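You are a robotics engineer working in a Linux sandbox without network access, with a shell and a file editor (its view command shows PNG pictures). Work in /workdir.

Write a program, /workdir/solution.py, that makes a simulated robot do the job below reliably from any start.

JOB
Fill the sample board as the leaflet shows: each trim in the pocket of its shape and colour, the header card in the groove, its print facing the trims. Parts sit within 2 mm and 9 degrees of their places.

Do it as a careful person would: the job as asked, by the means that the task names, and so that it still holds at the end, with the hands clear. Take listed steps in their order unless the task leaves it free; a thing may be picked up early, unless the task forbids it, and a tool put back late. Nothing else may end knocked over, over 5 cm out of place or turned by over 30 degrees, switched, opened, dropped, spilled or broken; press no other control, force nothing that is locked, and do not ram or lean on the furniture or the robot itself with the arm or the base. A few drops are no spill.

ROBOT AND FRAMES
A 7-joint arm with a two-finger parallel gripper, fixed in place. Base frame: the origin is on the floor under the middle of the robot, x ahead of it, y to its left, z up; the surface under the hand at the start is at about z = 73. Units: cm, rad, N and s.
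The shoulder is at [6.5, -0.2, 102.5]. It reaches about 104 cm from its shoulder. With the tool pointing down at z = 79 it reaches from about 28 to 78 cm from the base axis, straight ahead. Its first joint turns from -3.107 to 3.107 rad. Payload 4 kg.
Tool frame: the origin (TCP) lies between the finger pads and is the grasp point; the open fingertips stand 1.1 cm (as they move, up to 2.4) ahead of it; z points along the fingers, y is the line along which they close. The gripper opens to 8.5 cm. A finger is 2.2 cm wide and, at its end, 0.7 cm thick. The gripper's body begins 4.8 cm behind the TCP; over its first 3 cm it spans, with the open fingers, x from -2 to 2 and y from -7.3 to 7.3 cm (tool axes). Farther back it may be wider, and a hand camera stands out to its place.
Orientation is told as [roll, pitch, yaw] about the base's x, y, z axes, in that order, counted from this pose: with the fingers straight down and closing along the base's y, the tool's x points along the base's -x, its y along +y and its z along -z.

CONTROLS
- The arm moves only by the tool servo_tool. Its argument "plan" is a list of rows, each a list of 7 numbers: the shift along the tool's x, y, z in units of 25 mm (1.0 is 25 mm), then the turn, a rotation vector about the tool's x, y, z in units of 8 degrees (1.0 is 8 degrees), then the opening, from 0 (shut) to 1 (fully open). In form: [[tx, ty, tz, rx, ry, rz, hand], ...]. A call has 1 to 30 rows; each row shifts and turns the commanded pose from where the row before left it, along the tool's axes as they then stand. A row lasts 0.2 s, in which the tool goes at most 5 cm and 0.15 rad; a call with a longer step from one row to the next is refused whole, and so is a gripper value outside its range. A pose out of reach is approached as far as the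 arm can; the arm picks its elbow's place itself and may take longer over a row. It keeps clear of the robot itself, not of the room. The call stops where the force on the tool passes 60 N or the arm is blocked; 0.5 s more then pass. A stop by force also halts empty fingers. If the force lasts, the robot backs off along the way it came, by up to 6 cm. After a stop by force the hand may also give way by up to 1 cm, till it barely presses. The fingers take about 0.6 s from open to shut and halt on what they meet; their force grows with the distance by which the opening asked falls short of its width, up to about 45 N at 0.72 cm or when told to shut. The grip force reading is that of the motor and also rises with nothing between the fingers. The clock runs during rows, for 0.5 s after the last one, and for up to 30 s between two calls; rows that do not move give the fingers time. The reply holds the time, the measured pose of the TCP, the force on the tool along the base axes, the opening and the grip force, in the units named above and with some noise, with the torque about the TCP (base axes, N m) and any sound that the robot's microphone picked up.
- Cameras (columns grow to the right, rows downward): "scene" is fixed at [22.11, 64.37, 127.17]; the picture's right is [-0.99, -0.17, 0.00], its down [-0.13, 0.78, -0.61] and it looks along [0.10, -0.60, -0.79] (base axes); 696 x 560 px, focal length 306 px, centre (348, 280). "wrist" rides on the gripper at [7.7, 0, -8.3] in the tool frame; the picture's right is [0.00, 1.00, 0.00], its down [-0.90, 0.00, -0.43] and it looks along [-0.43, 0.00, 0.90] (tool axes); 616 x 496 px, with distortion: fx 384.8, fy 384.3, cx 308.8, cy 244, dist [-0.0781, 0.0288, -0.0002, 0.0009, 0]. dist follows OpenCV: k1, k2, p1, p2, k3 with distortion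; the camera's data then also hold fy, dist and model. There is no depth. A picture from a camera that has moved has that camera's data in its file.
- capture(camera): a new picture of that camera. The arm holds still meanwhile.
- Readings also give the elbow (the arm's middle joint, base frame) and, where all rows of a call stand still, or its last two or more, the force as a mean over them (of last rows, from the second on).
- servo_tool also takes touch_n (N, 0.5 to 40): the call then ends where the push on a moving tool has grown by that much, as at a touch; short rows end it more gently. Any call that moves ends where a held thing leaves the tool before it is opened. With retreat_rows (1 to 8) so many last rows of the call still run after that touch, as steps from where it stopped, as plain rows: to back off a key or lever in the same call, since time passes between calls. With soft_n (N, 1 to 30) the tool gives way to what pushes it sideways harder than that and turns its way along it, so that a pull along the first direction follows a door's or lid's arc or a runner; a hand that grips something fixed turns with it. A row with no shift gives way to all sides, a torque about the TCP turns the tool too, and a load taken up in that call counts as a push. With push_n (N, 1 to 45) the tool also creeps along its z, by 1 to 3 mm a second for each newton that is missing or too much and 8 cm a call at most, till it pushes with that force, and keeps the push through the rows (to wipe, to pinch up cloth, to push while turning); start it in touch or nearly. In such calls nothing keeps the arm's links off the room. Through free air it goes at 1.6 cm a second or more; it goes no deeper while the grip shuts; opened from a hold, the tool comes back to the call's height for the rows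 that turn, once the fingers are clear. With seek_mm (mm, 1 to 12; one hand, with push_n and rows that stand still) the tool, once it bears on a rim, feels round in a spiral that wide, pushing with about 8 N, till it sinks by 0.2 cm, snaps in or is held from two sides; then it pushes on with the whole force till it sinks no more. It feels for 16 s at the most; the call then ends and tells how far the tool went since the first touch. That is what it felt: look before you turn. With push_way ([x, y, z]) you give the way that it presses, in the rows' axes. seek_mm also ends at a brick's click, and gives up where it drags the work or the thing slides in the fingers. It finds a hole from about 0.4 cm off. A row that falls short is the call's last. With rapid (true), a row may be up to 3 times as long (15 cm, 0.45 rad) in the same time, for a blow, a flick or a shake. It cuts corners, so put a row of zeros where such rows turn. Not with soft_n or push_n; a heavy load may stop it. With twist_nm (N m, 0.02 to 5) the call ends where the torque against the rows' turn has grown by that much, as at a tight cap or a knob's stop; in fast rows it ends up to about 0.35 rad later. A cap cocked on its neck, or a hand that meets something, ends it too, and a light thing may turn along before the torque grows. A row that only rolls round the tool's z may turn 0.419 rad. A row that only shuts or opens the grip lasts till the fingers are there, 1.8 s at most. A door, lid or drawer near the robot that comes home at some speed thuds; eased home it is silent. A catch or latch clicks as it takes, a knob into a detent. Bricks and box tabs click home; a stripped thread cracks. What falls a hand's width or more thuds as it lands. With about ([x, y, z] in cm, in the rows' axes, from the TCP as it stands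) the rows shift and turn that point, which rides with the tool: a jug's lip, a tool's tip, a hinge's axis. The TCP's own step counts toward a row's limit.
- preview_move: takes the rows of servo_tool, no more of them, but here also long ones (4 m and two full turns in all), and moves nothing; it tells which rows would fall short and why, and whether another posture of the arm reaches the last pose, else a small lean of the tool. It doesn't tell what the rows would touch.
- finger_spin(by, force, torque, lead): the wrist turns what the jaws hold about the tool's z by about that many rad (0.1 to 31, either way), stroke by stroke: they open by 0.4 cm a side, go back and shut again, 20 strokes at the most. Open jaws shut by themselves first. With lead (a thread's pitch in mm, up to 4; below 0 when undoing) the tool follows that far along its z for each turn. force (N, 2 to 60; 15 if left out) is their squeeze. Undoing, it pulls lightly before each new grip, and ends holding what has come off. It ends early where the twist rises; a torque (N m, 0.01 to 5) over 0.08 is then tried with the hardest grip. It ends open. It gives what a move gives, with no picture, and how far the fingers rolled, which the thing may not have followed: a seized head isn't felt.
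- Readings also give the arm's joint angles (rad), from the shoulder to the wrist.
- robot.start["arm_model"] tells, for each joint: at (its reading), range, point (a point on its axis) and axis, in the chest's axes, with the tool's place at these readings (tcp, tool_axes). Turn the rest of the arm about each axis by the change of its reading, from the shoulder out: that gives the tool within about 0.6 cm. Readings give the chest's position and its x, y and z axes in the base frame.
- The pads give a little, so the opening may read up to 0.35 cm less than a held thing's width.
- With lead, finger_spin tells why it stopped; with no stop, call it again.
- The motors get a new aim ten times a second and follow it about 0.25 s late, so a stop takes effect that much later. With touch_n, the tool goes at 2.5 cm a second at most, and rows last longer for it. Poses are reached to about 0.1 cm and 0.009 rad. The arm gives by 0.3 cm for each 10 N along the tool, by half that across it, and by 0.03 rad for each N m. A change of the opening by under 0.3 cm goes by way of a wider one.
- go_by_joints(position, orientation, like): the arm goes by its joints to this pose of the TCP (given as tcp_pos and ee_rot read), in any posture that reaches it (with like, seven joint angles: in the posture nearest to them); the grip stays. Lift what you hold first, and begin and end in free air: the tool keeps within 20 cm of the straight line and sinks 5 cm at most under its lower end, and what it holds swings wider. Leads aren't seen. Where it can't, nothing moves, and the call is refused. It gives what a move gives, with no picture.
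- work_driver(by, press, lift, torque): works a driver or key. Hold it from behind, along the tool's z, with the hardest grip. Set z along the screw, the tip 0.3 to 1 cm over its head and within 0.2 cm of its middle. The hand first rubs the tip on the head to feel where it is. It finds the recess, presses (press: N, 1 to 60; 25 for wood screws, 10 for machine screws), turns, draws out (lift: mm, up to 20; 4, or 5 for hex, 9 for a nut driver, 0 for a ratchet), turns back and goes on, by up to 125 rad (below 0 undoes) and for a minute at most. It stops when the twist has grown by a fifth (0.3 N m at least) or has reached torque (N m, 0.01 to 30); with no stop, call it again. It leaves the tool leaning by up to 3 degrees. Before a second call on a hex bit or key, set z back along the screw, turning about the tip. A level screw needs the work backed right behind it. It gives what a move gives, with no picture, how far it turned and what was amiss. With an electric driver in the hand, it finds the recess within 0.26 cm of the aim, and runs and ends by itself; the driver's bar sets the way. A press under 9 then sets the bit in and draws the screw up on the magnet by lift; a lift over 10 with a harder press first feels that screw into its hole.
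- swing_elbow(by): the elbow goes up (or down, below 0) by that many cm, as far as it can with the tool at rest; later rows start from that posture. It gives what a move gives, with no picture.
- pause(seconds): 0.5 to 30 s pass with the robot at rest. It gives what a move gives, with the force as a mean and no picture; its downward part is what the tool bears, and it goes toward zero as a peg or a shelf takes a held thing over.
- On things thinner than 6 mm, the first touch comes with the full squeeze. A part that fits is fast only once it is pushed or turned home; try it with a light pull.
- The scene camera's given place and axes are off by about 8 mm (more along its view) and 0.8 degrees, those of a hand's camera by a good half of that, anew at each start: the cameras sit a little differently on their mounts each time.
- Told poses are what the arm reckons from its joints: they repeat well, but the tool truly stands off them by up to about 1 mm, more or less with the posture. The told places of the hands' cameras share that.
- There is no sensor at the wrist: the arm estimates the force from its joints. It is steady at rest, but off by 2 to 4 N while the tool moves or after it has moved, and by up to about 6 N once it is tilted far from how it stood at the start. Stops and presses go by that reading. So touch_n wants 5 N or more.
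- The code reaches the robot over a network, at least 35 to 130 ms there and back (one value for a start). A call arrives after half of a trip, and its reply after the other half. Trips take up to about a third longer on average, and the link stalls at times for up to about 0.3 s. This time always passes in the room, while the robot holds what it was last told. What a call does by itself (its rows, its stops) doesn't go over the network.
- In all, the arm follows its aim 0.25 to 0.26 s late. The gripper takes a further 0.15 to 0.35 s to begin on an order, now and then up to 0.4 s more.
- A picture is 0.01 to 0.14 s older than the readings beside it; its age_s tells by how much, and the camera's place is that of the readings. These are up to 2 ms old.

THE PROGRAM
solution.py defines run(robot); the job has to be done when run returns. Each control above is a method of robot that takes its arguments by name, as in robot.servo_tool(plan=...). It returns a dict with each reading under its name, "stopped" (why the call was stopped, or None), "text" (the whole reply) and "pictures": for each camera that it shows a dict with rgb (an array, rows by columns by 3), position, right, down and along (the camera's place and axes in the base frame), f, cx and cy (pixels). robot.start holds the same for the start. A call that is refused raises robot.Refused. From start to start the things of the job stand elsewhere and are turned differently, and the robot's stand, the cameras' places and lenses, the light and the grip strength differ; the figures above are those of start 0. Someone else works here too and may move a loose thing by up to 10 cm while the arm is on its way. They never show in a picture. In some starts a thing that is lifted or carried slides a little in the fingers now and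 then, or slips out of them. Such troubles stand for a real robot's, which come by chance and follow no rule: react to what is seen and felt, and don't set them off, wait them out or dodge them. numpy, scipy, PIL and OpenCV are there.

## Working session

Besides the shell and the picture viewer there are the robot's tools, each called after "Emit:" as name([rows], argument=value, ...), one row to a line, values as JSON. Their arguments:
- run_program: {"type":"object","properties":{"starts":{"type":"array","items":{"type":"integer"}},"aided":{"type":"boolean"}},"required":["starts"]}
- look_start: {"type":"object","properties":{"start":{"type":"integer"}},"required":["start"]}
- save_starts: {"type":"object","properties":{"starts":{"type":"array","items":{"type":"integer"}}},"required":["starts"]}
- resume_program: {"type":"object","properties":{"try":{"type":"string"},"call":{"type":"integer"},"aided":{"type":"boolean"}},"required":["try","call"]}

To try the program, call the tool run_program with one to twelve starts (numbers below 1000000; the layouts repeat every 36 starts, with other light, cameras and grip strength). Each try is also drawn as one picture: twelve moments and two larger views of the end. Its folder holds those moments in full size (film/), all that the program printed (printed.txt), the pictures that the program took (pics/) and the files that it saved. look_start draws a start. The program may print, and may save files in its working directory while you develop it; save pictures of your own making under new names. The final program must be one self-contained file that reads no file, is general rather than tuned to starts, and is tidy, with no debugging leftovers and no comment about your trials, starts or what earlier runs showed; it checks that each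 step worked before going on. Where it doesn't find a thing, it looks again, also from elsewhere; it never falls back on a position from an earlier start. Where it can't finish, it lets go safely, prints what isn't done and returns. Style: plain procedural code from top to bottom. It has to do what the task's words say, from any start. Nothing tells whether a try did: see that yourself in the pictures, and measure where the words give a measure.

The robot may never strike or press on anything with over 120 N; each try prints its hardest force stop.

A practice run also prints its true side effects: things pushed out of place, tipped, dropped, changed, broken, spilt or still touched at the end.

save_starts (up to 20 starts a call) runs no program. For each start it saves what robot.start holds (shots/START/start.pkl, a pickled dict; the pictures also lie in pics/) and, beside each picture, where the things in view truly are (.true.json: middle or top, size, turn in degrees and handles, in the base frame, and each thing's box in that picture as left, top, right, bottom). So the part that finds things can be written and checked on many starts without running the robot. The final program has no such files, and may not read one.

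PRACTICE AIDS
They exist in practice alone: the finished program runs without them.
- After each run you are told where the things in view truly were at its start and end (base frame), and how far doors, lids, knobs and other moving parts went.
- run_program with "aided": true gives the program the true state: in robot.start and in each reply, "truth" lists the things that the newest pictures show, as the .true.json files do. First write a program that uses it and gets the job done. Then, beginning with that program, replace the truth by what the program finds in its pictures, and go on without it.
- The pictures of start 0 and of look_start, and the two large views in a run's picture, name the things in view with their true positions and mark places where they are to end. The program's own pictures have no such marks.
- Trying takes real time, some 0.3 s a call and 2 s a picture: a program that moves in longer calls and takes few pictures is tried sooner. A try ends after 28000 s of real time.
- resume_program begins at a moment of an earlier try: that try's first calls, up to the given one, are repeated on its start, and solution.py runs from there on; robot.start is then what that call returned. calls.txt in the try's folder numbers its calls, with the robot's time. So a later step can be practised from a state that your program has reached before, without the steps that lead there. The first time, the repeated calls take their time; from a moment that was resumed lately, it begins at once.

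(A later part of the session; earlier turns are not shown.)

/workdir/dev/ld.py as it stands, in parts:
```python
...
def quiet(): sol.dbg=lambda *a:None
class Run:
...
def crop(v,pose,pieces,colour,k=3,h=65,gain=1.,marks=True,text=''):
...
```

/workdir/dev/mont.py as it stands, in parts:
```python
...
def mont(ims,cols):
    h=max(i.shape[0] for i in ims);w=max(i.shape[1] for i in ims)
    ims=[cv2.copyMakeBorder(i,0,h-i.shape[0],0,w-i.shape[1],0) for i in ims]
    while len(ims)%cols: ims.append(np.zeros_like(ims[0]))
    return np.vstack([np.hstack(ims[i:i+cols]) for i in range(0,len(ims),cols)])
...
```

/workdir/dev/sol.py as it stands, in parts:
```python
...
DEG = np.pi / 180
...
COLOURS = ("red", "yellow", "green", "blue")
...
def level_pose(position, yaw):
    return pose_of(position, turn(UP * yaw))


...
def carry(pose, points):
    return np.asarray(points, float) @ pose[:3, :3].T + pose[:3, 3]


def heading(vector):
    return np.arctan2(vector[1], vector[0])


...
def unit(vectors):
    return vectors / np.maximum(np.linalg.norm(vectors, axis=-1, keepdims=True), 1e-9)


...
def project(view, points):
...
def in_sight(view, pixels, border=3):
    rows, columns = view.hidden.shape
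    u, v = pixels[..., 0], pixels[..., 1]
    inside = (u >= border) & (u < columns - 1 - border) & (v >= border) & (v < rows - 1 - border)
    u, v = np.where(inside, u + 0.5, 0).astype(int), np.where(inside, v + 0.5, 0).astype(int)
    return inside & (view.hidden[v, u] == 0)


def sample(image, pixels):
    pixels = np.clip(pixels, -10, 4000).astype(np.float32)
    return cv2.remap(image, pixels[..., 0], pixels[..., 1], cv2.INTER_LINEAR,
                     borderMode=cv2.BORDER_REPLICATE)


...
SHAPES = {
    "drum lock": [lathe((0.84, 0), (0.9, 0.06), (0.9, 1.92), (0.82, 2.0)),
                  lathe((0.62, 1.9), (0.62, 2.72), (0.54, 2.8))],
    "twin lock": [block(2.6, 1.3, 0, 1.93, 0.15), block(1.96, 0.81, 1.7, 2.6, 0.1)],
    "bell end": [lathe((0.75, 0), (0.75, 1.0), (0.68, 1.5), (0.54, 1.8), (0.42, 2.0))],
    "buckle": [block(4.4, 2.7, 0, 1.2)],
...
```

```bash
cd /workdir && cat parts/80_act.py parts/90_run.py
```

```text
# ---------------------------------------------------------------- moving the trims

HOVER = 3.5
SUNK = 0.22


def holding(job, part):
    return job.reply["opening"] > 0.6 * part.width and "left the tool" not in str(job.reply["stopped"])


def let_go(job, play=RELEASE_PLAY):
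    """Open a little and draw the fingers straight up."""
    set_opening(job, job.reply["opening"] + play)
    send(job, [shifted(job.aim, rise * UP) for rise in (0.2, 0.6, 1.2, 2.2, HOVER, HOVER)])


def set_down_here(job):
    feel_down(job, job.tool[2, 3] - job.table_z, 0.2)
    let_go(job)


def sees_in_place(job, view, part, reaches):
    """Refine a lying trim's pose from a close view. False if it is no longer about where it was."""
    if out_of_sight(job, obstacles(job, without=part), part.kind, part.pose, view.tool):
        return True
    pose, share = fit_part(job, [view], part, part.pose, sliding(part.kind, part.pose), reaches=reaches)
    distance, angle = apart(pose, part.pose)
    dbg("see", share, pose[:2, 3] - part.pose[:2, 3], angle / DEG, err(part, pose))  #DBG
    part.pose = pose if share > 0.38 else None
    return part.pose is not None and distance < 0.5 and angle < 15 * DEG


def between_pads(job, part):
    """A part's pose in the tool frame once the pads have centred it and turned it square to them."""
    pose = inverse(job.tool) @ part.pose
    middle = middle_of(part.kind, pose) * (1, 0, 1)
    axis = pose[:3, 2 if part.kind in ROUND else abs(pose[1, :3]).argmax()]
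    square = unit(axis * ((1, 0, 1) if part.kind in ROUND else (0, 1, 0)))
    rotation = turn(unit(np.cross(axis, square)) * np.arccos(min(axis @ square, 1))) @ pose[:3, :3]
    return pose_of(middle - rotation[:, 2] * SIZES[part.kind][2] / 2, rotation)


def pick_up(job, part, move):
    """Take a trim as planned, looking at it on the way down. True if it is in the fingers."""
    grip = inverse(part.pose) @ move.pick
    job.opening = move.opening
    if not travel(job, shifted(move.pick, HOVER * UP)):
        return False
    view = look(job)
    there = sees_in_place(job, view, part, (10, 5, 3, 2))
    if spot_trims(job, [view]) or not there:
        return False
    tool = part.pose @ grip
    glide(job, shifted(tool, HOVER * UP))
    if (not feel_down(job, HOVER, 0.4, force=8) and sees_in_place(job, look(job), part, (6, 3, 2))
            and apart(part.pose @ grip, job.tool)[0] < 0.4):
        set_opening(job, 0.0)
        dbg("closed", job.reply["opening"], job.reply["contact_force"])  #DBG
        if abs(job.reply["opening"] - move.width) < 0.45:
            part.in_hand, part.width, part.misses = between_pads(job, part), job.reply["opening"], 0
            return True
        part.misses += 1
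        set_opening(job, move.opening)
    glide(job, shifted(tool, HOVER * UP), 2.0)
    inspect(job, part, tool @ inverse(grip))
    return False


def track_held(job, view, part):
    """Note how far the held trim has slid down between the pads, if the camera sees it from the side."""
    before = view.tool @ part.in_hand
    pose, share = fit_part(job, [view], part, before, (0, 0, 0.3, 0, 0, 0), reaches=(14, 7, 3, 2))
    slid = before[2, 3] - pose[2, 3]
    dbg("held", share, slid, unit(view.pose[:3, 3] - pose[:3, 3])[2], err(part, before))  #DBG
    seen = share > 0.4 and unit(view.pose[:3, 3] - pose[:3, 3])[2] < 0.94
    part.pose = pose if seen and 0.08 < slid < 1.2 else before
    part.in_hand = inverse(view.tool) @ part.pose


def seated_tool(job, part):
    """The tool's pose with the held part in its place, by the least turn."""
    place = place_of(job, part)
    spin = heading((inverse(place) @ job.tool @ part.in_hand)[:, 0])
    if part.kind not in ROUND:
        spin -= wrap(spin, np.pi)
    return place @ level_pose((0, 0, 0), spin) @ inverse(part.in_hand)


def lower_into(job, tool, depth, spread):
    """Sink the held part toward the tool's goal. Gives how far the tool stays above that.

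    Where the part meets the rim, it is rubbed lightly round an ellipse with the half axes in spread.
    """
    if not glide(job, shifted(tool, (job.aim[2, 3] - tool[2, 3]) * UP), 0.3):
        return np.inf
    if not feel_down(job, max(job.aim[2, 3] - tool[2, 3] - depth - 0.3, 0.1), 0.15, force=7):
        above = shifted(tool, (depth + 0.25) * UP)
        send(job, [above] + line(above, shifted(tool, -0.1 * UP), 0.08), pressing=True, touch_n=5)
    height = job.tool[2, 3] - tool[2, 3]
    dbg("  sunk", job.tool[:3, 3] - tool[:3, 3], job.reply["contact_force"])  #DBG
    if height < 0.12:
        return height
    rows = int(np.linalg.norm(spread[0]) * 250)
    spiral = [shifted(tool, (1 - t) * np.array([np.cos(t * rows / 2.5), np.sin(t * rows / 2.5)]) @ spread
                      + (height - 0.08 - 0.07 * t) * UP) for t in np.linspace(0, 1, rows)]
    send(job, spiral, pressing=True, touch_n=14)
    dbg("  rubbed", job.tool[:3, 3] - tool[:3, 3], job.reply["contact_force"])  #DBG
    glide(job, shifted(tool, (job.tool[2, 3] - tool[2, 3]) * UP))
    send(job, line(job.aim, shifted(tool, (min(height - depth, 0) - 0.1) * UP), 0.08), pressing=True, touch_n=5)
    dbg("  sunk again", job.tool[:3, 3] - tool[:3, 3], job.reply["contact_force"])  #DBG
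    return job.tool[2, 3] - tool[2, 3]


def put_in_pocket(job, part, tool):
    """Carry the held trim to its pocket and seat it. True if it went in and was let go."""
    for attempt, radius in enumerate((0.12, 0.22)):
        if not travel(job, shifted(tool, (POCKET_DEPTH + 1.2) * UP), part) or not holding(job, part):
            return False
        view = look(job)
        track_held(job, view, part)
        if not follow_board(job, view) and attempt == 0:
            regain_board(job)
            tool = seated_tool(job, part)
            continue
        tool = seated_tool(job, part)
        height = lower_into(job, tool, POCKET_DEPTH, radius * np.eye(3)[:2])
        if not holding(job, part):
            return False
        if height < SUNK:
            let_go(job)
            view = look(job)
            part.pose = place_of(job, part)
            follow_board(job, view)
            if not check_seat(job, [view], part):
                inspect(job, part, part.pose)
            return True
        look(job)  #DBG
        dbg("  low", err(part, job.tool @ part.in_hand))  #DBG
    return False


def put_down(job, part, tool):
    """Set the held trim down by touch where the tool's pose says. True if that spot was still free."""
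    if not travel(job, shifted(tool, HOVER * UP), part) or not holding(job, part):
        return False
    view = look(job)
    track_held(job, view, part)
    if spot_trims(job, [hiding(view, [corners_of(part)])]):
        return False
    if not feel_down(job, HOVER - 1.2, 0.3, force=7):
        feel_down(job, 1.7)
    dbg("put down", job.tool[:3, 3] - tool[:3, 3], job.reply["contact_force"])  #DBG
    part.pose = job.tool @ part.in_hand
    let_go(job, PICK_PLAY)
    inspect(job, part, part.pose)
    return True


def give_up_hold(job, part):
    """Put the trim down on a free spot if it is still held; if it isn't, it has to be looked for."""
    for _ in range(3):
        part.pose = None
        if not holding(job, part):
            return
        solids, points = obstacles(job), hand_points(part.width + PICK_PLAY)
        pose = job.tool @ part.in_hand
        goals = spot_goals(part, pose, np.eye(3), free_spots(job, solids, pose[:3, 3]))
        tools = [(cost, goal @ inverse(part.in_hand)) for cost, goal in goals]
        tools.sort(key=lambda pair: pair[0] + awkwardness(job, solids, pair[1], points))
        if tools and put_down(job, part, tools[0][1]):
            return
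    part.pose = None
    set_down_here(job)


def drag_out(job, part):
    """Draw a trim that can't be gripped into the open, under a light press. True if there was a way."""
    drag = plan_drag(job, part)
    if drag is None:
        return False
    dbg("DRAG", drag.cost, drag.shift @ job.board[:3, :3], np.arcsin(drag.tool[2, 0]) / DEG)  #DBG
    set_opening(job, 0.0)
    if travel(job, shifted(drag.tool, 1.5 * UP)) and feel_down(job, 1.9):
        pressed = shifted(job.aim, -0.15 * UP)
        send(job, [pressed] + line(pressed, shifted(pressed, drag.shift), 0.2), pressing=True, touch_n=12)
    glide(job, shifted(job.aim, HOVER * UP), 0.5)
    inspect(job, part, shifted(part.pose, drag.shift))
    return True


def place_trim(job, part):
    for _ in range(12):
        if (part.pose is None and not search_for(job, part)) or part.seated:
            return
        move = plan_move(job, part)
        dbg("PLAN", part.colour, part.kind, job.reply["time"], carry(inverse(job.board), part.pose[:3, 3]), part.pose[2, 2], move and (move.final, move.cost, move.width, np.arcsin(move.pick[2, 0]) / DEG))  #DBG
        if move is None:
            if not drag_out(job, part):
                return
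        elif pick_up(job, part, move):
            if not (put_in_pocket if move.final else put_down)(job, part, move.put):
                give_up_hold(job, part)


# ---------------------------------------------------------------- the job

def check_board(job):
    """Look over the whole board, and closely at any trim that doesn't seem to be in its place."""
    doubtful = [part for part in job.parts[:-1] if part.seated]
    for spin in (70 * DEG, -70 * DEG):
        view = view_of(job, job.board[:3, 3], 28, heading(job.board[:, 1]) + spin, 0.0)
        if not follow_board(job, view):
            regain_board(job)
        doubtful = [part for part in doubtful if not check_seat(job, [view], part)]
    for part in doubtful:
        inspect(job, part, part.pose)


def fill_board(job):
    for _ in range(3):
        for part in job.parts:
            if not part.seated:
                (place_card if part.kind == "card" else place_trim)(job, part)
        check_board(job)
        if all(part.seated for part in job.parts):
            return


def run(robot):
    start = robot.start
    tool = tool_pose(start)
    parts = [SimpleNamespace(kind=kind, colour=colour, pose=None, seated=False, misses=0)
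             for kind, colour in [*product(KINDS, COLOURS), ("card", "header")]]
    job = SimpleNamespace(robot=robot, reply=start, arm=measure_arm(start), tool=tool, aim=tool, parts=parts,
                          opening=FULL_OPENING, mount=inverse(tool) @ told_pose(start["pictures"]["wrist"]))
    JOB.append(job)  #DBG
    try:
        if any(survey(job) for _ in range(3)):
            fill_board(job)
        else:
            print("The sample board was not found.")
    except robot.Refused as refusal:
        print(f"The robot refused a move: {refusal}")
        job.aim = job.tool
        if job.opening == 0:
            set_down_here(job)
    for part in job.parts:
        if not part.seated:
            print(f"Not done: the {part.colour} {part.kind} is not in its place.")
```

```bash
cd /workdir && cat parts/40_room.py parts/50_arm.py
```

```text
# ---------------------------------------------------------------- seeing what stands about

# Each thing's shape, the side of the board where it is looked for, and the mix of red, green
# and blue in which it stands out from the table.
LEAFLET_LEAN = turn([-30 * DEG, 0, 0])
FIXTURES = {
    "left tray": (block(12.6, 25.0, 0, 1.1, 0.3), (-21, 2), (-0.3, -0.3, -0.3)),
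    "right tray": (block(12.6, 25.0, 0, 1.1, 0.3), (21, 2), (-0.3, -0.3, -0.3)),
    "label box": (block(12.4, 11.0, 0, 7.0, 0.5), (-38, 5), (-0.8, -0.3, 0.3)),
    "shirts": (block(19.0, 23.0, 0, 4.2, 1.0), (45, 2), (-0.8, 0.4, 0.4)),
    "leaflet": (block(42.0, 0.1, 0, 30.0) @ LEAFLET_LEAN.T, (0, 22), (0.5, 0.5, 0.5)),
    "holder": (block(15.2, 4.4, 0, 0.8), (0, 15), (1.0, 0.0, -1.0))}
PRINT_MIX = (-0.7, 0.0, 0.7)


def fit_fixture(views, pose, shape, mix):
    """The pose near a given one at which a shape's outline stands out most, and by how much."""
    shades = [cv2.GaussianBlur(np.log(view.rgb + 10) @ np.float32(mix), (0, 0), 1) for view in views]
    for step, count in ((1.0, 7), (0.4, 3), (0.15, 3), (0.06, 2)):
        ticks = np.arange(-count, count + 1) * step
        trials = np.array([pose @ level_pose((x, y, 0), spin * 3 * DEG)
                           for x in ticks for y in ticks for spin in ticks])
        total, seen = np.zeros(len(trials)), 1
        for view, shade in zip(views, shades):
            points, pixels, normals = silhouette(view, pose, [shape], 20 * np.sqrt(step))
            shown = in_sight(view, pixels)
            if shown.sum() < 5:
                continue
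            pixels = project(view, points[shown] @ trials[:, :3, :3].swapaxes(1, 2)
                             + trials[:, None, :3, 3])
            inner, outer = (pixels + side * normals[shown] * (1 + 9 * step) for side in (-1, 1))
            contrast = np.tanh((sample(shade, inner) - sample(shade, outer)) / 0.4)
            total += (contrast * in_sight(view, inner) * in_sight(view, outer)).sum(1)
            seen += shown.sum()
        pose = trials[total.argmax()]
    return pose, total.max() / seen


def floor_under(job, point):
    if (abs(carry(inverse(job.board), point)[:2]) < (11.5, 9.5)).all():
        return job.board[2, 3]
    on_tray = any((abs(carry(inverse(pose), point)[:2]) < (6.3, 12.5)).all()
                  for name, pose in job.fixtures.items() if "tray" in name)
    return job.table_z + TRAY_FLOOR * on_tray


def corners_of(part):
    return carry(part.pose, np.vstack(SHAPES[part.kind]))


def known_shapes(job, colour, without=None):
    """What is known to show about that colour: its stripe, the trims and the card."""
    alike = [name for name in HUES if abs(HUES[name][0] - HUES[colour][0]) < 20]
    stripes = [carry(job.board, block(*STRIPE[1:], 0, 0) + (x, STRIPE[0], 0))
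               for x, name in zip(COLUMN_X, job.columns) if name in alike]
    return stripes + [corners_of(part) for part in job.parts
                      if part.colour in alike and part.pose is not None and part is not without]


def in_the_way(solids, points, eye):
    """Which obstacles stand on the eye's side of the points and hide any of them."""
    local = solids.frames[:, :3, :3] @ np.vstack([points, eye]).T + solids.frames[:, :3, 3:]
    points, eye, halves = local[..., :-1], local[..., -1:], solids.halves[..., None]
    middle, ways = points.mean(2, keepdims=True), eye - points + 1e-9
    ahead = ((np.clip(middle, -halves, halves) - middle) * (eye - middle)).sum((1, 2)) > 0
    near, far = ((side * np.sign(ways) * halves - points) / ways for side in (-1, 1))
    hit = np.maximum(near.max(1), 0.7 / np.linalg.norm(ways, axis=1)) < np.minimum(far.min(1), 1)
    return ahead & hit.any(1)


def views_on(job, views, part, pose):
    """The views with a mask on what hides a part at a pose, and on other things of its colour."""
    solids, corners = obstacles(job, without=part), carry(pose, np.vstack(SHAPES[part.kind]))
    masked = []
    for view in views:
        ahead = in_the_way(solids, corners, view.pose[:3, 3])
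        boxes = [carry(inverse(frame), block(2, 2, -1, 1) * half)
                 for frame, half in zip(solids.frames[ahead], solids.halves[ahead])]
        masked.append(hiding(view, boxes + known_shapes(job, part.colour, without=part)))
    return masked


def fit_part(job, views, part, pose, slack, **options):
    return fit_trim(views_on(job, views, part, pose), part, pose, slack, **options)


def sightings(job, views, colour):
    """The unexplained patches of a colour, grouped by the spot where they lie."""
    groups = []
    for view in views:
        for outline in colour_patches(view, colour, mask_of(view, known_shapes(job, colour))):
            spot = at_height(view, [outline.mean(0)], job.table_z + 1.4)[0]
            floor_z = floor_under(job, spot)
            spot = at_height(view, [outline.mean(0)], floor_z + 1.0)[0]
            x, y, _ = carry(inverse(job.fixtures["leaflet"]), spot)
            if abs(x) < 21 and y > 0:
                continue
            group = next((group for group in groups if np.linalg.norm(group.spot - spot) < 1.3), None)
            if group is None:
                group = SimpleNamespace(spot=spot, views=[], matches=[])
                groups.append(group)
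            group.views.append(view)
            group.matches.append(match_patch(view, outline, floor_z))
    return groups


def best_rest(group, kind):
    """How badly a kind of trim explains a group of patches, its pose, and the views that agree."""
    misses, middles = (np.array(column) for column in zip(*(match[kind] for match in group.matches)))
    costs = np.minimum(misses - 2, 0.02 * (misses - 2)).sum(0) + 0.25 * (1 - ATTITUDES[kind][:, 2, 2])
    best = costs.argmin()
    agree = misses[:, best] <= max(2.0, misses[:, best].min())
    rest = ATTITUDES[kind][best]
    pose = pose_of(middles[agree, best].mean(0) - rest[:, 2] * SIZES[kind][2] / 2, rest)
    return costs[best], pose, [view for view, good in zip(group.views, agree) if good]


def spot_trims(job, views):
    """Note where the views show trims that were missing or have been moved. True if there are any."""
    news = False
    for colour in COLOURS:
        parts = [part for part in job.parts if part.colour == colour]
        rests = [[best_rest(group, part.kind) for part in parts] for group in sightings(job, views, colour)]
        costs = np.array([[rest[0] for rest in row] for row in rests]).reshape(-1, len(parts))
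        for row, column in zip(*linear_sum_assignment(costs)):
            part, (cost, pose, agreeing) = parts[column], rests[row][column]
            if cost > 0.03:
                continue
            pose, share = fit_part(job, agreeing, part, pose, sliding(part.kind, pose))
            dbg("spot", colour, part.kind, len(agreeing), cost, share, pose[:3, 3], pose[2, 2], part.pose is None)  #DBG
            found = part.pose is None and share > (0.5 if cost < 0 else 0.8)
            if found or share > 0.9 and cost < -1 and not part.seated:
                part.pose, part.seated, news = pose, False, True
    return news


def place_of(job, part):
    if part.kind == "card":
        return job.board @ pose_of((0, GROOVE_Y, -POCKET_DEPTH))
    x = COLUMN_X[job.columns.index(part.colour)]
    return job.board @ pose_of((x, POCKETS[part.kind][0], -POCKET_DEPTH))


def check_seat(job, views, part):
    """Note and tell whether the views show a part in its place; on the rim it would seem shifted."""
    place = place_of(job, part)
    verdicts = []
    for view in views:
        pose, share = fit_part(job, [view], part, place, sliding(part.kind, place), lowest=POCKET_DEPTH - 0.07)
        distance, angle = apart(place, pose)
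        dbg("seat?", part.colour, part.kind, share, (inverse(place) @ pose)[:2, 3], angle / DEG)  #DBG
        verdicts.append(share > 0.55 and distance < 0.17 and angle < 7 * DEG)
    part.seated = np.mean(verdicts) > 0.5
    if part.seated:
        part.pose = place
    return part.seated


def follow_board(job, view, guess=None):
    """Bring the board's pose up to date from a view, leaving out what the parts hide. True if it shows."""
    guess = job.board if guess is None else guess
    view = hiding(view, [np.maximum(corners_of(part), (-np.inf, -np.inf, job.board[2, 3] + 0.2))
                         for part in job.parts if part.pose is not None])
    board = fit_rims(view, guess)
    if board is None:
        board = fit_rims(view, guess, reaches=(25, 12, 6, 3, 2))
    dbg("board", None if board is None else (board[:3, 3] - job.board[:3, 3], wrap(heading(board[:, 0]) - heading(job.board[:, 0])) / DEG))  #DBG
    if board is not None:
        job.board = board
        for part in job.parts:
            if part.seated:
                part.pose = place_of(job, part)
    return board is not None


# ---------------------------------------------------------------- the arm and the hand

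def hand_pose(position, yaw, pitch=0.0):
    """Fingers down, turned by yaw; a pitch above 0 leans the hand away from its camera's side."""
    return pose_of(position, turn(UP * yaw) @ turn([0, pitch, 0]) @ TOOL_DOWN)


def tool_pose(reply):
    rotation = Rotation.from_euler("xyz", reply["ee_rot"]).as_matrix()
    return pose_of(reply["tcp_pos"], rotation @ TOOL_DOWN)


def tip_reach(opening):
    """How far the fingertips stand ahead of the TCP: they swing on links 5.75 cm long."""
    return np.sqrt(5.75 ** 2 - (opening / 2 - 0.57) ** 2) - 3.3


def measure_arm(start):
    model = start["arm_model"]
    points = np.array(model["point"] + [model["tcp"]], float) + start["chest position"]
    lengths = np.linalg.norm(np.diff(points[[1, 3, 5, 7]], axis=0), axis=1)
    return SimpleNamespace(shoulder=np.r_[points[0, :2], points[1, 2]],
                           upper=lengths[0], fore=lengths[1], hand=lengths[2])


def wrist_of(arm, pose):
    return pose[:3, 3] - arm.hand * pose[:3, 2] - arm.shoulder


def last_joint(arm, pose):
    """The last joint's angle at a pose with the elbow up, or None where that is out of reach."""
    wrist = wrist_of(arm, pose)
    span = np.linalg.norm(wrist)
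    if not 26.0 < span < arm.upper + arm.fore - 1.8:
        return None
    side = unit(np.array([-wrist[1], wrist[0], 0]))
    droop = np.arccos((span ** 2 + arm.fore ** 2 - arm.upper ** 2) / (2 * span * arm.fore))
    fore = turn(side * droop) @ wrist / span @ pose[:3, :3]
    hinge = unit(np.array([fore[1], -fore[0], 0]))
    angle = np.arctan2(hinge[0], -hinge[1])
    bend = np.arccos(np.clip(fore[2], -1, 1))
    if 12 * DEG < bend < 110 * DEG and pose[:3, :3] @ hinge @ side > 0.2 and abs(angle) < 167 * DEG:
        return angle
    return None


def lean_and_yaw(pose):
    axis = np.array([pose[1, 2], -pose[0, 2], 0])
    lean = unit(axis) * np.arctan2(np.linalg.norm(axis), -pose[2, 2])
    return lean, heading((turn(-lean) @ pose[:3, :3] @ TOOL_DOWN)[:, 0])


def yaw_change(job, start, end):
    """The turn about the vertical between two poses that keeps the last joint in its range."""
    joint = last_joint(job.arm, end)
    change = lean_and_yaw(end)[1] - lean_and_yaw(start)[1]
    if joint is None:
        return wrap(change)
    expected = joint - job.reply["joint angles"][6] + wrap(
        heading(wrist_of(job.arm, end)) - heading(wrist_of(job.arm, start)))
    return expected + wrap(change - expected)


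def line(start, end, step=4.5, spin=None):
    """Poses from start to end, one for each row; spin is the turn about the vertical."""
    (lean, yaw), (end_lean, end_yaw) = lean_and_yaw(start), lean_and_yaw(end)
    spin = wrap(end_yaw - yaw) if spin is None else spin
    shift = end[:3, 3] - start[:3, 3]
    angle = np.hypot(spin, np.linalg.norm(end_lean - lean))
    count = 1 + int(max(np.linalg.norm(shift) / step, angle / 0.12))
    return [pose_of(start[:3, 3] + shift * t,
                    turn(lean + (end_lean - lean) * t) @ turn(UP * (yaw + spin * t)) @ TOOL_DOWN)
            for t in np.arange(1, count + 1) / count]


def send(job, poses, pressing=False, **options):
    """Move through the poses, with a row or more for each. True if nothing stopped the arm.

    Rows count from the commanded pose, which isn't told; job.aim follows it from the readings.
    """
    poses = [pose for start, end in zip([job.aim] + poses, poses) for pose in line(start, end, 4.8)]
    for first in range(0, len(poses), 30):
        rows = []
        for pose in poses[first:first + 30]:
            step = inverse(job.aim) @ pose
            rows.append(np.r_[step[:3, 3] / 2.5, turn_vector(step[:3, :3]) / (8 * DEG),
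                              min(job.opening / FULL_OPENING, 1.0)].tolist())
            job.aim = pose
        job.reply = job.robot.servo_tool(plan=rows, **options)
        job.tool = tool_pose(job.reply)
        distance, angle = apart(job.aim, job.tool)
        if job.reply["stopped"] or distance > 1.5 or angle > 0.06:
            dbg("STOP", str(job.reply["stopped"])[:60], distance, angle, job.reply["contact_force"], job.reply["opening"], job.reply["joint angles"])  #DBG
            touched = "touch_n" in options and angle < 0.02
            job.aim = pose_of(job.tool[:3, 3], job.aim[:3, :3]) if touched else job.tool
            return False
    if not pressing:
        error = inverse(job.aim) @ job.tool
        job.aim = job.aim @ pose_of(error[:3, 3] * (0.4 if distance < 0.15 else 0.9),
                                    turn(0.15 * turn_vector(error[:3, :3])))
    return True


def glide(job, pose, step=4.5):
    return send(job, line(job.aim, pose, step) + [pose])


def set_opening(job, opening):
    job.opening = opening
    send(job, [job.aim] * 3)


def feel_down(job, depth, step=0.1, force=5):
    """Lower the tool until it touches something. True if it did."""
    return not send(job, line(job.aim, shifted(job.aim, -depth * UP), step), touch_n=force)


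def finger_sections(opening):
    """A finger with its links, from the tip back, as rows of z, half x, inner y and outer y."""
    tip, half = tip_reach(opening), opening / 2
    return np.array([(tip, 1.1, half, half + 0.7), (tip - 1.2, 1.1, half, half + 1.3),
                     (tip - 3.7, 1.1, half, half + 1.5), (tip - 4.7, 1.5, half + 0.1, half + 3.2),
                     (-4.8, 2.0, 0.4 * half + 0.4, 5.3 + 0.45 * half),
                     (-7.8, 2.0, 0.5, 6.3 + 0.25 * half)])


def look(job):
    """A picture from the hand's camera, with the tool's pose and the fingers masked."""
    view = make_view(job.robot.capture(camera="wrist")["pictures"]["wrist"], job.tool @ job.mount)
    view.tool = job.tool
    sections = finger_sections(job.reply["opening"])
    return hiding(view, [
        carry(job.tool, [(sign * x, side * y, z) for z, x, *ys in pair for y in ys for sign in (-1, 1)])
        for side in (-1, 1) for pair in zip(sections, sections[1:])])
```

```bash
cd /workdir && cat parts/85_card.py; cat dev/build.sh dev/tail.py dev/ld.py dev/ed.py dev/show.sh; ls runs
```

```text
# ---------------------------------------------------------------- moving the card

CARD_TOP = rectangle_rim(0, 0, 14.0, 0.3, 0.04, outward=-1) + (0, 0, 5.5, 0, 0, 0)
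CARD_OPENING = 2.2


def tipped(pose, side, angle):
    """The card's pose turned in its plane about the bottom corner on that side, which stays lowest."""
    corner = pose_of((7.0 * side, 0, 0))
    return pose @ corner @ pose_of(rotation=turn((0, side * angle, 0))) @ inverse(corner)


def front_view(job, pose):
    return view_of(job, carry(pose, (0, -2, 2)), 24, heading(pose[:, 1]), -12 * DEG)


def fit_card(job, view, card, pose, slack):
    """The card's pose refined on the top and the sides of its print, and the share that agrees."""
    view = hiding(view, [carry(pose, block(16.0, 0.6, -0.5, 1.2))])
    return fit_part(job, [view], card, pose, slack, axes=pose[:3, :3], reaches=(10, 5, 3, 2))


def card_in_groove(job, card):
    """Look for the card in the groove, level or with a corner up on its end. True if it is there."""
    place = place_of(job, card)
    view = front_view(job, place)
    guesses = [tipped(place, side, GROOVE_END_HEIGHT / 14) for side in (0, -1, 1)]
    fits = [fit_card(job, view, card, guess, (0.3, 0.02, 0.02, 0.05, 0.002, 0)) for guess in guesses]
    pose, share = max(fits, key=lambda fit: fit[1])
    off = (middle_of("card", pose) - middle_of("card", place)) @ place[:3, :3]
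    dbg("groove card", np.array([fit[1] for fit in fits]), off, turn_vector((inverse(place) @ pose)[:3, :3]) / DEG)  #DBG
    card.pose = pose if share > 0.5 else None
    card.seated = share > 0.5 and (abs(off) < (0.3, 0.18, 0.2)).all()
    return share > 0.5


def card_in_holder(job, card):
    """Look for the card's print on either side of its holder. True if it is there."""
    for yaw in (0, np.pi):
        guess = job.fixtures["holder"] @ level_pose(HOLDER_FLOOR * UP, yaw)
        view = front_view(job, guess)
        guess = fit_fixture([view], guess, CARD_PRINT, PRINT_MIX)[0]
        pose, share = fit_card(job, view, card, guess, (0.3, 0.3, 0.02, 0, 0.01, 0.03))
        dbg("holder card", share, pose[:3, 3] - guess[:3, 3], err(card, pose))  #DBG
        if share > 0.6:
            card.pose = pose
            job.fixtures["holder"] = level_pose(np.r_[pose[:2, 3], job.table_z], heading(pose[:, 0]))
            return True
    return False


def card_grip(job, card):
    """The best hold on the card's top edge, with the camera just over one end: its cost, the tool's
    pose and the card's pose in the hand. At the limit of the arm's reach, hand and card lean a little."""
    solids, points = obstacles(job, without=card), hand_points(CARD_OPENING)
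    options = []
    for yaw, pitch, lean in product((0, np.pi), np.arange(-20, 31, 10) * DEG, np.arange(-8, 9, 2) * DEG):
        grip = hand_pose((np.cos(yaw), 0, 3.7), yaw, pitch) @ pose_of(-UP * tip_reach(0.3))
        tools = nudged(card.pose, (0, 0, 0, lean, 0, 0)) @ grip, place_of(job, card) @ grip
        cost = sum(awkwardness(job, solids, tool, points, lift=0.0) for tool in tools)
        options.append((cost + 6 * abs(pitch) + 20 * abs(lean), tools[0], inverse(grip)))
    return min(options, key=lambda option: option[0])


def track_card(view, card, pose):
    """Refine the card's pose on the end of its top edge under the camera. True if it shows there."""
    end = np.array([7 * np.sign(view.tool[:3, 0] @ pose[:3, 0]), 0, 5.5])
    fit = fit_rims(view, pose, CARD_TOP[CARD_TOP[:, 0] / end[0] > 0.65], (14, 7, 3, 2))
    dbg("top edge", None if fit is None else ((inverse(pose) @ fit)[:3, 3], apart(pose, fit)[1] / DEG))  #DBG
    if fit is not None:
        seen = at_height(view, [project(view, carry(fit, end))], carry(pose, end)[2])[0]
        pose = pose @ pose_of((carry(inverse(pose), seen) - end) * (1, 0, 0))
        dbg("  end", carry(inverse(pose), seen), err(card, pose))  #DBG
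    card.pose, card.in_hand = pose, inverse(view.tool) @ pose
    return fit is not None


def pick_up_card(job, card):
    """Take the card by its top edge and draw it up. True if it is in the fingers."""
    cost, tool, in_hand = card_grip(job, card)
    dbg("grip", cost, lean_and_yaw(tool)[0] / DEG)  #DBG
    job.opening = CARD_OPENING
    if not (cost < np.inf and travel(job, shifted(tool, HOVER * UP)) and track_card(look(job), card, card.pose)):
        return False
    if not feel_down(job, HOVER, 0.3, force=7):
        set_opening(job, 0.0)
        card.in_hand, card.width = in_hand, 0.3
        dbg("closed", job.reply["opening"], job.reply["contact_force"])  #DBG
        if holding(job, card):
            glide(job, shifted(job.aim, 1.5 * UP), 0.3)
            return holding(job, card)
    let_go(job, PICK_PLAY)
    return False


def square_card(job, card):
    """Stand the held card on the groove's front rail, which sets it level between the pads, and
    measure it there. True if that worked."""
    rail = pose_of((0, -0.5, GROOVE_DEPTH))
    if not (travel(job, shifted(place_of(job, card) @ rail @ inverse(card.in_hand), 1.5 * UP), card)
            and feel_down(job, 2.1, force=7) and holding(job, card)):
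        return False
    view = look(job)
    card.pose = job.tool @ card.in_hand
    follow_board(job, view)
    slid = card.pose[2, 3] - (place_of(job, card) @ rail)[2, 3]
    dbg("on rail", slid, job.reply["contact_force"])  #DBG
    return track_card(view, card, shifted(card.pose, -slid * UP))


def slot_card(job, card, reach):
    """Dip one corner into the groove, slide it up to the groove's end and lay the card level.

    reach is how far it feels to the sides and toward that end. Gives the height at which it stays.
    """
    place = place_of(job, card)
    side = 1 if (job.arm.shoulder - place[:3, 3]) @ place[:3, 0] > 0 else -1

    def tool(x, y, z, angle):
        return tipped(place @ pose_of((side * x, y, z)), side, angle * DEG) @ inverse(card.in_hand)

    send(job, [shifted(job.aim, 0.6 * UP)] + [tool(-0.5, 0, z, 4) for z in (1.6, 1.5, 1.3, 1.3)])
    dip = [tool(-0.5, 0.7 * reach * np.sin(row * np.pi / 4) * (1 - row / 36), z, 4)
           for row, z in enumerate(np.linspace(1.1, 0.4, 25))]
    slide = [tool(x, 0, 0.4, 4) for x in np.linspace(-0.4, reach, 6)]
    lay = [tool(reach, 0, 0.3 + angle / 40, angle) for angle in np.arange(4, -0.1, -0.5)]
    if send(job, dip + slide + lay, pressing=True, touch_n=12):
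        dbg("  laid", (inverse(tool(0, 0, 0, 0) @ card.in_hand) @ job.tool @ card.in_hand)[:3, 3], job.reply["contact_force"] @ place[:3, :3], side)  #DBG
        look(job)  #DBG
        send(job, [tool(reach * max(z, 0) / 0.3, 0, z, 0) for z in np.arange(0.25, -0.12, -0.05)],
             pressing=True, touch_n=8)
    dbg("  slotted", (inverse(place) @ job.tool @ card.in_hand)[:3, 3], job.reply["contact_force"] @ place[:3, :3])  #DBG
    return (job.tool @ card.in_hand)[2, 3] - place[2, 3]


def put_in_groove(job, card):
    """Seat the held card in the groove, or else stand it back in its holder, and let go."""
    for reach, enough in ((0.14, 0.15), (0.25, 0.15), (0.14, 0.5), (0.3, 0.5)):
        if square_card(job, card) and slot_card(job, card, reach) < enough or not holding(job, card):
            break
    else:
        holder = job.fixtures["holder"] @ pose_of(HOLDER_FLOOR * UP)
        travel(job, shifted(holder @ inverse(card.in_hand), 2.0 * UP), card)
        feel_down(job, 2.2)
    let_go(job, PICK_PLAY)


def place_card(job, card):
    for attempt in range(6):
        places = (card_in_groove, card_in_holder) if attempt else (card_in_holder, card_in_groove)
        if not any(found(job, card) for found in places) or card.seated:
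            return
        if pick_up_card(job, card):
            put_in_groove(job, card)


cd /workdir; cat parts/[0-9]*.py dev/tail.py > solution.py
(cat parts/[0-9]*.py; printf '\ndef dbg(*a): print(*a)\ndef err(*a): return ""\nJOB=[]\n') > dev/sol.py
cat parts/[0-9]*.py | grep -v '#DBG' > dev/final.py


# ---- development only: record every reply
import pickle as _pk, time as _tm, traceback as _tb
np.set_printoptions(suppress=True, precision=3, linewidth=250, legacy='1.25')
_run = run
TRUTH = {}
JOB = []
BUDGET = 900
DROP = 0.2
_T0 = _tm.time()
_L = []
_F = [None]
def _fmt(a):
    if isinstance(a, (float, np.floating)): return '%.3f' % a
    if isinstance(a, tuple): return '(' + ' '.join(_fmt(x) for x in a) + ')'
    return str(a)
def dbg(*a):
    if _F[0] is None: _F[0] = open('dbg.txt', 'w')
    print('c%d p%d' % (len(_L) - 1, sum(1 for x in _L if x[0] == 'capture')), *[_fmt(x) for x in a], file=_F[0], flush=True)
def err(part, pose):
    t = TRUTH.get(part.colour + ' ' + part.kind)
    return '' if t is None else 'err %s tilt %s' % ((middle_of(part.kind, pose) - t['centre']).round(2), t['tilt'])
_ARMED = []; _RNG = []; _travel = travel
def travel(job, goal, held=None):
    if held is not None and held.kind != 'card' and _RNG[0].random() < DROP: _ARMED.append(1)
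    return _travel(job, goal, held)
class _Rec:
    def __init__(s, robot):
        s.r = robot; s.start = robot.start; s.Refused = robot.Refused; s.keep('start', {}, robot.start)
    def keep(s, name, kw, r):
        d = dict(r); d['pictures'] = {c: {k: v for k, v in p.items() if k != 'rgb'} for c, p in r.get('pictures', {}).items()}
        if name == 'capture' and JOB:
            d['job'] = _pk.dumps({k: v for k, v in vars(JOB[0]).items() if k not in ('robot', 'reply')} | {'reply': {k: v for k, v in JOB[0].reply.items() if k != 'pictures'}})
        _L.append((name, kw, d))
        if r.get('pictures'):
            for t in r.get('truth') or []: TRUTH[t['name']] = t
    def __getattr__(s, name):
        def f(**kw):
            if len(_L) > BUDGET or _tm.time() - _T0 > 2400: raise RuntimeError('budget')
            if name == 'servo_tool' and _ARMED:
                _ARMED.clear(); plan = kw['plan']; k = int(_RNG[0].integers(1, max(len(plan) - 4, 2))); w = (JOB[0].reply['opening'] + 1.2) / 8.53
                kw = dict(plan=plan[:k] + [row[:6] + [w] for row in plan[k:k + 3]])
                s.keep(name, kw, s.r.servo_tool(**kw)); kw = dict(plan=[[0] * 7] * 3)
                r = dict(s.r.servo_tool(**kw)); r['stopped'] = 'INJECTED: the held thing left the tool'; s.keep(name, kw, r); return r
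            r = getattr(s.r, name)(**kw); s.keep(name, kw, r); return r
        return f
def run(robot):
    _RNG.append(np.random.default_rng(int(np.asarray(robot.start['pictures']['wrist']['rgb']).sum()) + 1))
    rec = _Rec(robot); t = _tm.time()
    try: _run(rec)
    finally:
        _pk.dump(_L, open('log.pkl', 'wb')); print('real', round(_tm.time() - t), 'cpu', round(_tm.process_time()))
from sol import *
import sol,pickle,time,json,glob,sys
from mont import mont
np.set_printoptions(suppress=True,precision=2,linewidth=200,legacy='1.25')
def bgr(v): return v.rgb.clip(0,255).astype(np.uint8)[:,:,::-1].copy()
def quiet(): sol.dbg=lambda *a:None
class Run:
    def __init__(s,d):
        s.d=glob.glob(f'/workdir/runs/{d}')[0];s.L=pickle.load(open(s.d+'/log.pkl','rb'));s.cap=[None]+[i for i,x in enumerate(s.L) if x[0]=='capture']
        s.pics=sorted(glob.glob(s.d+'/pics/*wrist.png'),key=lambda f:int(f.split('/')[-1].split('_')[0]));s.lines=open(s.d+'/dbg.txt').read().split('\n')
    def __call__(s,p):
        d=s.L[s.cap[p]][2];job=SimpleNamespace(**pickle.loads(d['job']));pic=dict(d['pictures']['wrist']);pic['rgb']=cv2.imread(s.pics[p])[:,:,::-1]
        if not hasattr(job,'mount'): job.mount=CAMERA_MOUNT@job.correction
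        job.robot=SimpleNamespace(capture=lambda camera:{'pictures':{'wrist':pic}})
        v=look(job);v.truth={t['name']:t for t in d.get('truth') or []};v.raw=pic['rgb']
        job.P={q.colour+' '+q.kind:q for q in job.parts}
        return job,v
def crop(v,pose,pieces,colour,k=3,h=65,gain=1.,marks=True,text=''):
    c=project(v,carry(pose,np.vstack(pieces).mean(0))).round()
    M=np.array([[k,0,k*(h-c[0])],[0,k,k*(h-c[1])]],float);im=cv2.warpAffine((bgr(v)*gain).clip(0,255).astype(np.uint8),M,(int(2*h*k),int(2*h*k)),flags=cv2.INTER_CUBIC)
    if marks:
        S=silhouette(v,pose,pieces,2);hid=~in_sight(v,S[1])
        for p,hh in zip(S[1],hid): cv2.circle(im,tuple((M@[*p,1]).round().astype(int)),1,(255,255,0) if hh else (255,255,255),-1)
        for p in outline_edges(v,pose,pieces,colour,3)[0][1]: cv2.circle(im,tuple((M@[*p,1]).round().astype(int)),1,(255,0,255),-1)
    cv2.putText(im,text,(3,14),0,.5,(0,0,255),1)
    return im
def sub(f,a,b,n=1):
    import glob
    p=glob.glob(f'/workdir/parts/{f}*')[0];s=open(p).read();assert a in s,(f,a);open(p,'w').write(s.replace(a,b) if n==0 else s.replace(a,b,n))
def fn(f,name,text):
    import glob,re
    p=glob.glob(f'/workdir/parts/{f}*')[0];s=open(p).read();a=s.index(f'def {name}(');m=re.search(r'\n\n\n',s[a:]);b=a+m.end() if m else len(s)
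    open(p,'w').write(s[:a]+(text.strip('\n')+('\n\n\n' if m else '\n') if text else '')+s[b:])
# compact digest of a run: only what is unusual
for d in /workdir/runs/$1; do echo "== $d"; python /workdir/dev/digest.py $d $2; done
003_start3
004_start3
005_start3
006_start13
006_start14
006_start17
006_start22
006_start7
006_start9
007_start3
007_start7
008_start3
009_start3
009_start7
010_start14
010_start3
010_start7
010_start9
011_start10
011_start13
011_start14
011_start17
011_start22
011_start3
012_start0
012_start1
012_start13
012_start2
012_start4
012_start5
013_start11
013_start12
013_start15
013_start16
013_start6
013_start8
014_start6
015_start12
016_start6
017_start12
```

```bash
cd /workdir && sed -i 's/^DROP = 0.2/DROP = 0.0/' dev/tail.py && sh dev/build.sh && cd dev && cat > t23.py <<'E'
from ld import *
quiet()
for r in ['012_start0','012_start1','012_start2','012_start4','012_start5','011_start10']:
    R=Run(r)
    T={}
    for p in range(1,15):
        job,v=R(p);T.update(v.truth)
    print(r,'board yaw',round(heading(job.board[:,0])/DEG,1))
    for n,t in T.items():
        if 'drum' in n: print('  ',{k:x for k,x in t.items() if k not in('box',)})
print([l for l in R.lines if 'PLAN' in l][:5])
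E
python t23.py; cat mont.py
```

```text
012_start0 board yaw -45.0
   {'name': 'red drum lock', 'centre': [71.0, 25.0, 74.8], 'size': [1.8, 1.8, 2.8], 'yaw': 157.0, 'tilt': 0, 'foot_top_z': [73.4, 76.2]}
   {'name': 'yellow drum lock', 'centre': [17.5, 36.2, 74.4], 'size': [1.8, 1.8, 2.8], 'yaw': 51.0, 'tilt': 0, 'foot_top_z': [73.0, 75.8]}
   {'name': 'green drum lock', 'centre': [43.7, 10.5, 74.4], 'size': [1.8, 1.8, 2.8], 'yaw': -3.0, 'tilt': 0, 'foot_top_z': [73.0, 75.8]}
   {'name': 'blue drum lock', 'centre': [55.4, 3.1, 74.4], 'size': [1.8, 1.8, 2.8], 'yaw': 18.0, 'tilt': 0, 'foot_top_z': [73.0, 75.8]}
012_start1 board yaw -45.0
   {'name': 'red drum lock', 'centre': [74.6, 14.5, 74.8], 'size': [1.8, 1.8, 2.8], 'yaw': 19.0, 'tilt': 0, 'foot_top_z': [73.4, 76.2]}
   {'name': 'yellow drum lock', 'centre': [41.2, 41.2, 74.8], 'size': [1.8, 1.8, 2.8], 'yaw': 81.0, 'tilt': 0, 'foot_top_z': [73.4, 76.2]}
   {'name': 'green drum lock', 'centre': [65.0, 11.3, 74.8], 'size': [1.8, 1.8, 2.8], 'yaw': -110.0, 'tilt': 0, 'foot_top_z': [73.4, 76.2]}
   {'name': 'blue drum lock', 'centre': [76.2, 8.5, 74.4], 'size': [1.8, 1.8, 2.8], 'yaw': 101.0, 'tilt': 0, 'foot_top_z': [73.0, 75.8]}
012_start2 board yaw -44.9
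   {'name': 'red drum lock', 'centre': [28.1, 30.5, 74.4], 'size': [1.8, 1.8, 2.8], 'yaw': 155.0, 'tilt': 0, 'foot_top_z': [73.0, 75.8]}
   {'name': 'yellow drum lock', 'centre': [20.8, 41.9, 74.4], 'size': [1.8, 1.8, 2.8], 'yaw': -151.0, 'tilt': 0, 'foot_top_z': [73.0, 75.8]}
   {'name': 'green drum lock', 'centre': [47.0, 14.7, 74.4], 'size': [1.8, 1.8, 2.8], 'yaw': 58.0, 'tilt': 0, 'foot_top_z': [73.0, 75.8]}
   {'name': 'blue drum lock', 'centre': [54.4, 53.8, 74.4], 'size': [1.8, 1.8, 2.8], 'yaw': 144.0, 'tilt': 0, 'foot_top_z': [73.0, 75.8]}
012_start4 board yaw -45.1
   {'name': 'red drum lock', 'centre': [23.5, 37.8, 74.4], 'size': [1.8, 1.8, 2.8], 'yaw': -138.0, 'tilt': 0, 'foot_top_z': [73.0, 75.8]}
   {'name': 'yellow drum lock', 'centre': [27.5, 26.9, 74.4], 'size': [1.8, 1.8, 2.8], 'yaw': -47.0, 'tilt': 0, 'foot_top_z': [73.0, 75.8]}
   {'name': 'green drum lock', 'centre': [79.6, 30.0, 74.4], 'size': [1.8, 1.8, 2.8], 'yaw': -69.0, 'tilt': 0, 'foot_top_z': [73.0, 75.8]}
   {'name': 'blue drum lock', 'centre': [63.7, 42.0, 74.4], 'size': [1.8, 1.8, 2.8], 'yaw': 96.0, 'tilt': 0, 'foot_top_z': [73.0, 75.8]}
012_start5 board yaw -45.1
   {'name': 'red drum lock', 'centre': [64.9, 12.5, 74.8], 'size': [1.8, 1.8, 2.8], 'yaw': 162.0, 'tilt': 0, 'foot_top_z': [73.4, 76.2]}
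   {'name': 'yellow drum lock', 'centre': [24.5, 45.2, 74.4], 'size': [1.8, 1.8, 2.8], 'yaw': 3.0, 'tilt': 0, 'foot_top_z': [73.0, 75.8]}
   {'name': 'green drum lock', 'centre': [47.7, 16.1, 74.4], 'size': [1.8, 1.8, 2.8], 'yaw': -7.0, 'tilt': 0, 'foot_top_z': [73.0, 75.8]}
   {'name': 'blue drum lock', 'centre': [80.8, 29.5, 74.4], 'size': [1.8, 1.8, 2.8], 'yaw': 107.0, 'tilt': 0, 'foot_top_z': [73.0, 75.8]}
011_start10 board yaw -45.1
   {'name': 'red drum lock', 'centre': [39.6, 12.9, 74.4], 'size': [1.8, 1.8, 2.8], 'yaw': -110.0, 'tilt': 0, 'foot_top_z': [73.0, 75.8]}
   {'name': 'yellow drum lock', 'centre': [37.6, 59.3, 74.4], 'size': [1.8, 1.8, 2.8], 'yaw': -25.0, 'tilt': 0, 'foot_top_z': [73.0, 75.8]}
   {'name': 'green drum lock', 'centre': [64.7, 9.8, 73.9], 'size': [1.8, 1.8, 2.8], 'yaw': 41.0, 'tilt': 90, 'foot_top_z': [72.7, 75.1]}
   {'name': 'blue drum lock', 'centre': [61.5, 6.8, 74.4], 'size': [1.8, 1.8, 2.8], 'yaw': 129.0, 'tilt': 0, 'foot_top_z': [73.0, 75.8]}
['c32 p14 PLAN red drum lock 61.700 [  9.882 -15.102  -1.8  ] 1.000 (True 1.067 1.800 0.000)', 'c46 p18 PLAN yellow drum lock 86.200 [-24.362  16.308  -1.769] 1.000 (True 1.428 1.800 10.000)', 'c60 p22 PLAN green drum lock 107.100 [28.54   0.602 -0.887] 0.000 (False 7.124 1.800 0.000)', 'c76 p27 PLAN green drum lock 142.600 [19.51  -1.007 -0.487] -0.000 (False 30.174 1.800 30.000)', 'c92 p32 PLAN green drum lock 180.200 [22.425  4.712 -0.443] -0.003 (False 5.844 1.800 -30.000)']
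import sys,pickle,cv2,numpy as np
def load(f):
    if f.endswith('.pkl'):
        d=pickle.load(open(f,'rb')); return list(d['pictures'].values())[0]['rgb'][:,:,::-1].copy()
    return cv2.imread(f)
def mont(ims,cols):
    h=max(i.shape[0] for i in ims);w=max(i.shape[1] for i in ims)
    ims=[cv2.copyMakeBorder(i,0,h-i.shape[0],0,w-i.shape[1],0) for i in ims]
    while len(ims)%cols: ims.append(np.zeros_like(ims[0]))
    return np.vstack([np.hstack(ims[i:i+cols]) for i in range(0,len(ims),cols)])
if __name__=='__main__':
    out,cols,sc,rot=sys.argv[1],int(sys.argv[2]),float(sys.argv[3]),int(sys.argv[4])
    ims=[]
    for f in sys.argv[5:]:
        a=load(f)
        if rot: a=a[::-1,::-1].copy()
        a=cv2.resize(a,None,fx=sc,fy=sc,interpolation=cv2.INTER_CUBIC if sc>1 else cv2.INTER_AREA)
        cv2.putText(a,f.split('/')[-1][:-4],(5,15),0,.5,(0,0,255),1)
        ims.append(a)
    cv2.imwrite(out,mont(ims,cols))
```

```bash
cd /workdir/dev && cat > t23.py <<'E'
from ld import *
quiet()
def unwrap(v,pose):
    a=np.arange(0,360,2)*DEG;z=np.arange(2.0,0,-0.0314)
    P=np.stack(np.broadcast_arrays(0.9*np.cos(a)[None],0.9*np.sin(a)[None],z[:,None]),-1)
    W=carry(pose,P);N=(P*(1,1,0)/0.9)@pose[:3,:3].T
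    px=project(v,W);ok=in_sight(v,px)&((unit(v.pose[:3,3]-W)*N).sum(-1)>0.05)
    return (sample(v.rgb,px)*ok[...,None]).clip(0,255).astype(np.uint8)[:,:,::-1].copy(),ok.mean()
ims=[]
for r in ['012_start0','012_start2']:
    R=Run(r);V=[R(p) for p in range(1,32)]
    job=V[14][0]
    T={}
    for j,v in V[:14]:T.update(v.truth)
    for c in COLOURS:
        part=job.P[c+' drum lock'];t=T[c+' drum lock']
        pose=level_pose(part.pose[:3,3],t['yaw']*DEG);row=[]
        for p,(j,v) in enumerate(V):
            q=j.P[c+' drum lock']
            if p>=14 and (q.seated or hasattr(q,'in_hand')): continue
            im,ok=unwrap(v,pose)
            if ok>0.2:
                cr=crop(v,pose,SHAPES['drum lock'],c,k=1.8,h=50,marks=False,text='p%d'%(p+1))
                row.append(np.vstack([cr[20:-20],im]))
        row=row[:4]+row[4:][-3:]
        ims+=row+[np.zeros_like(row[0])]*(7-len(row))
cv2.imwrite('../v/a.png',mont(ims,7))
E
python t23.py
```

```text
(no output)
```

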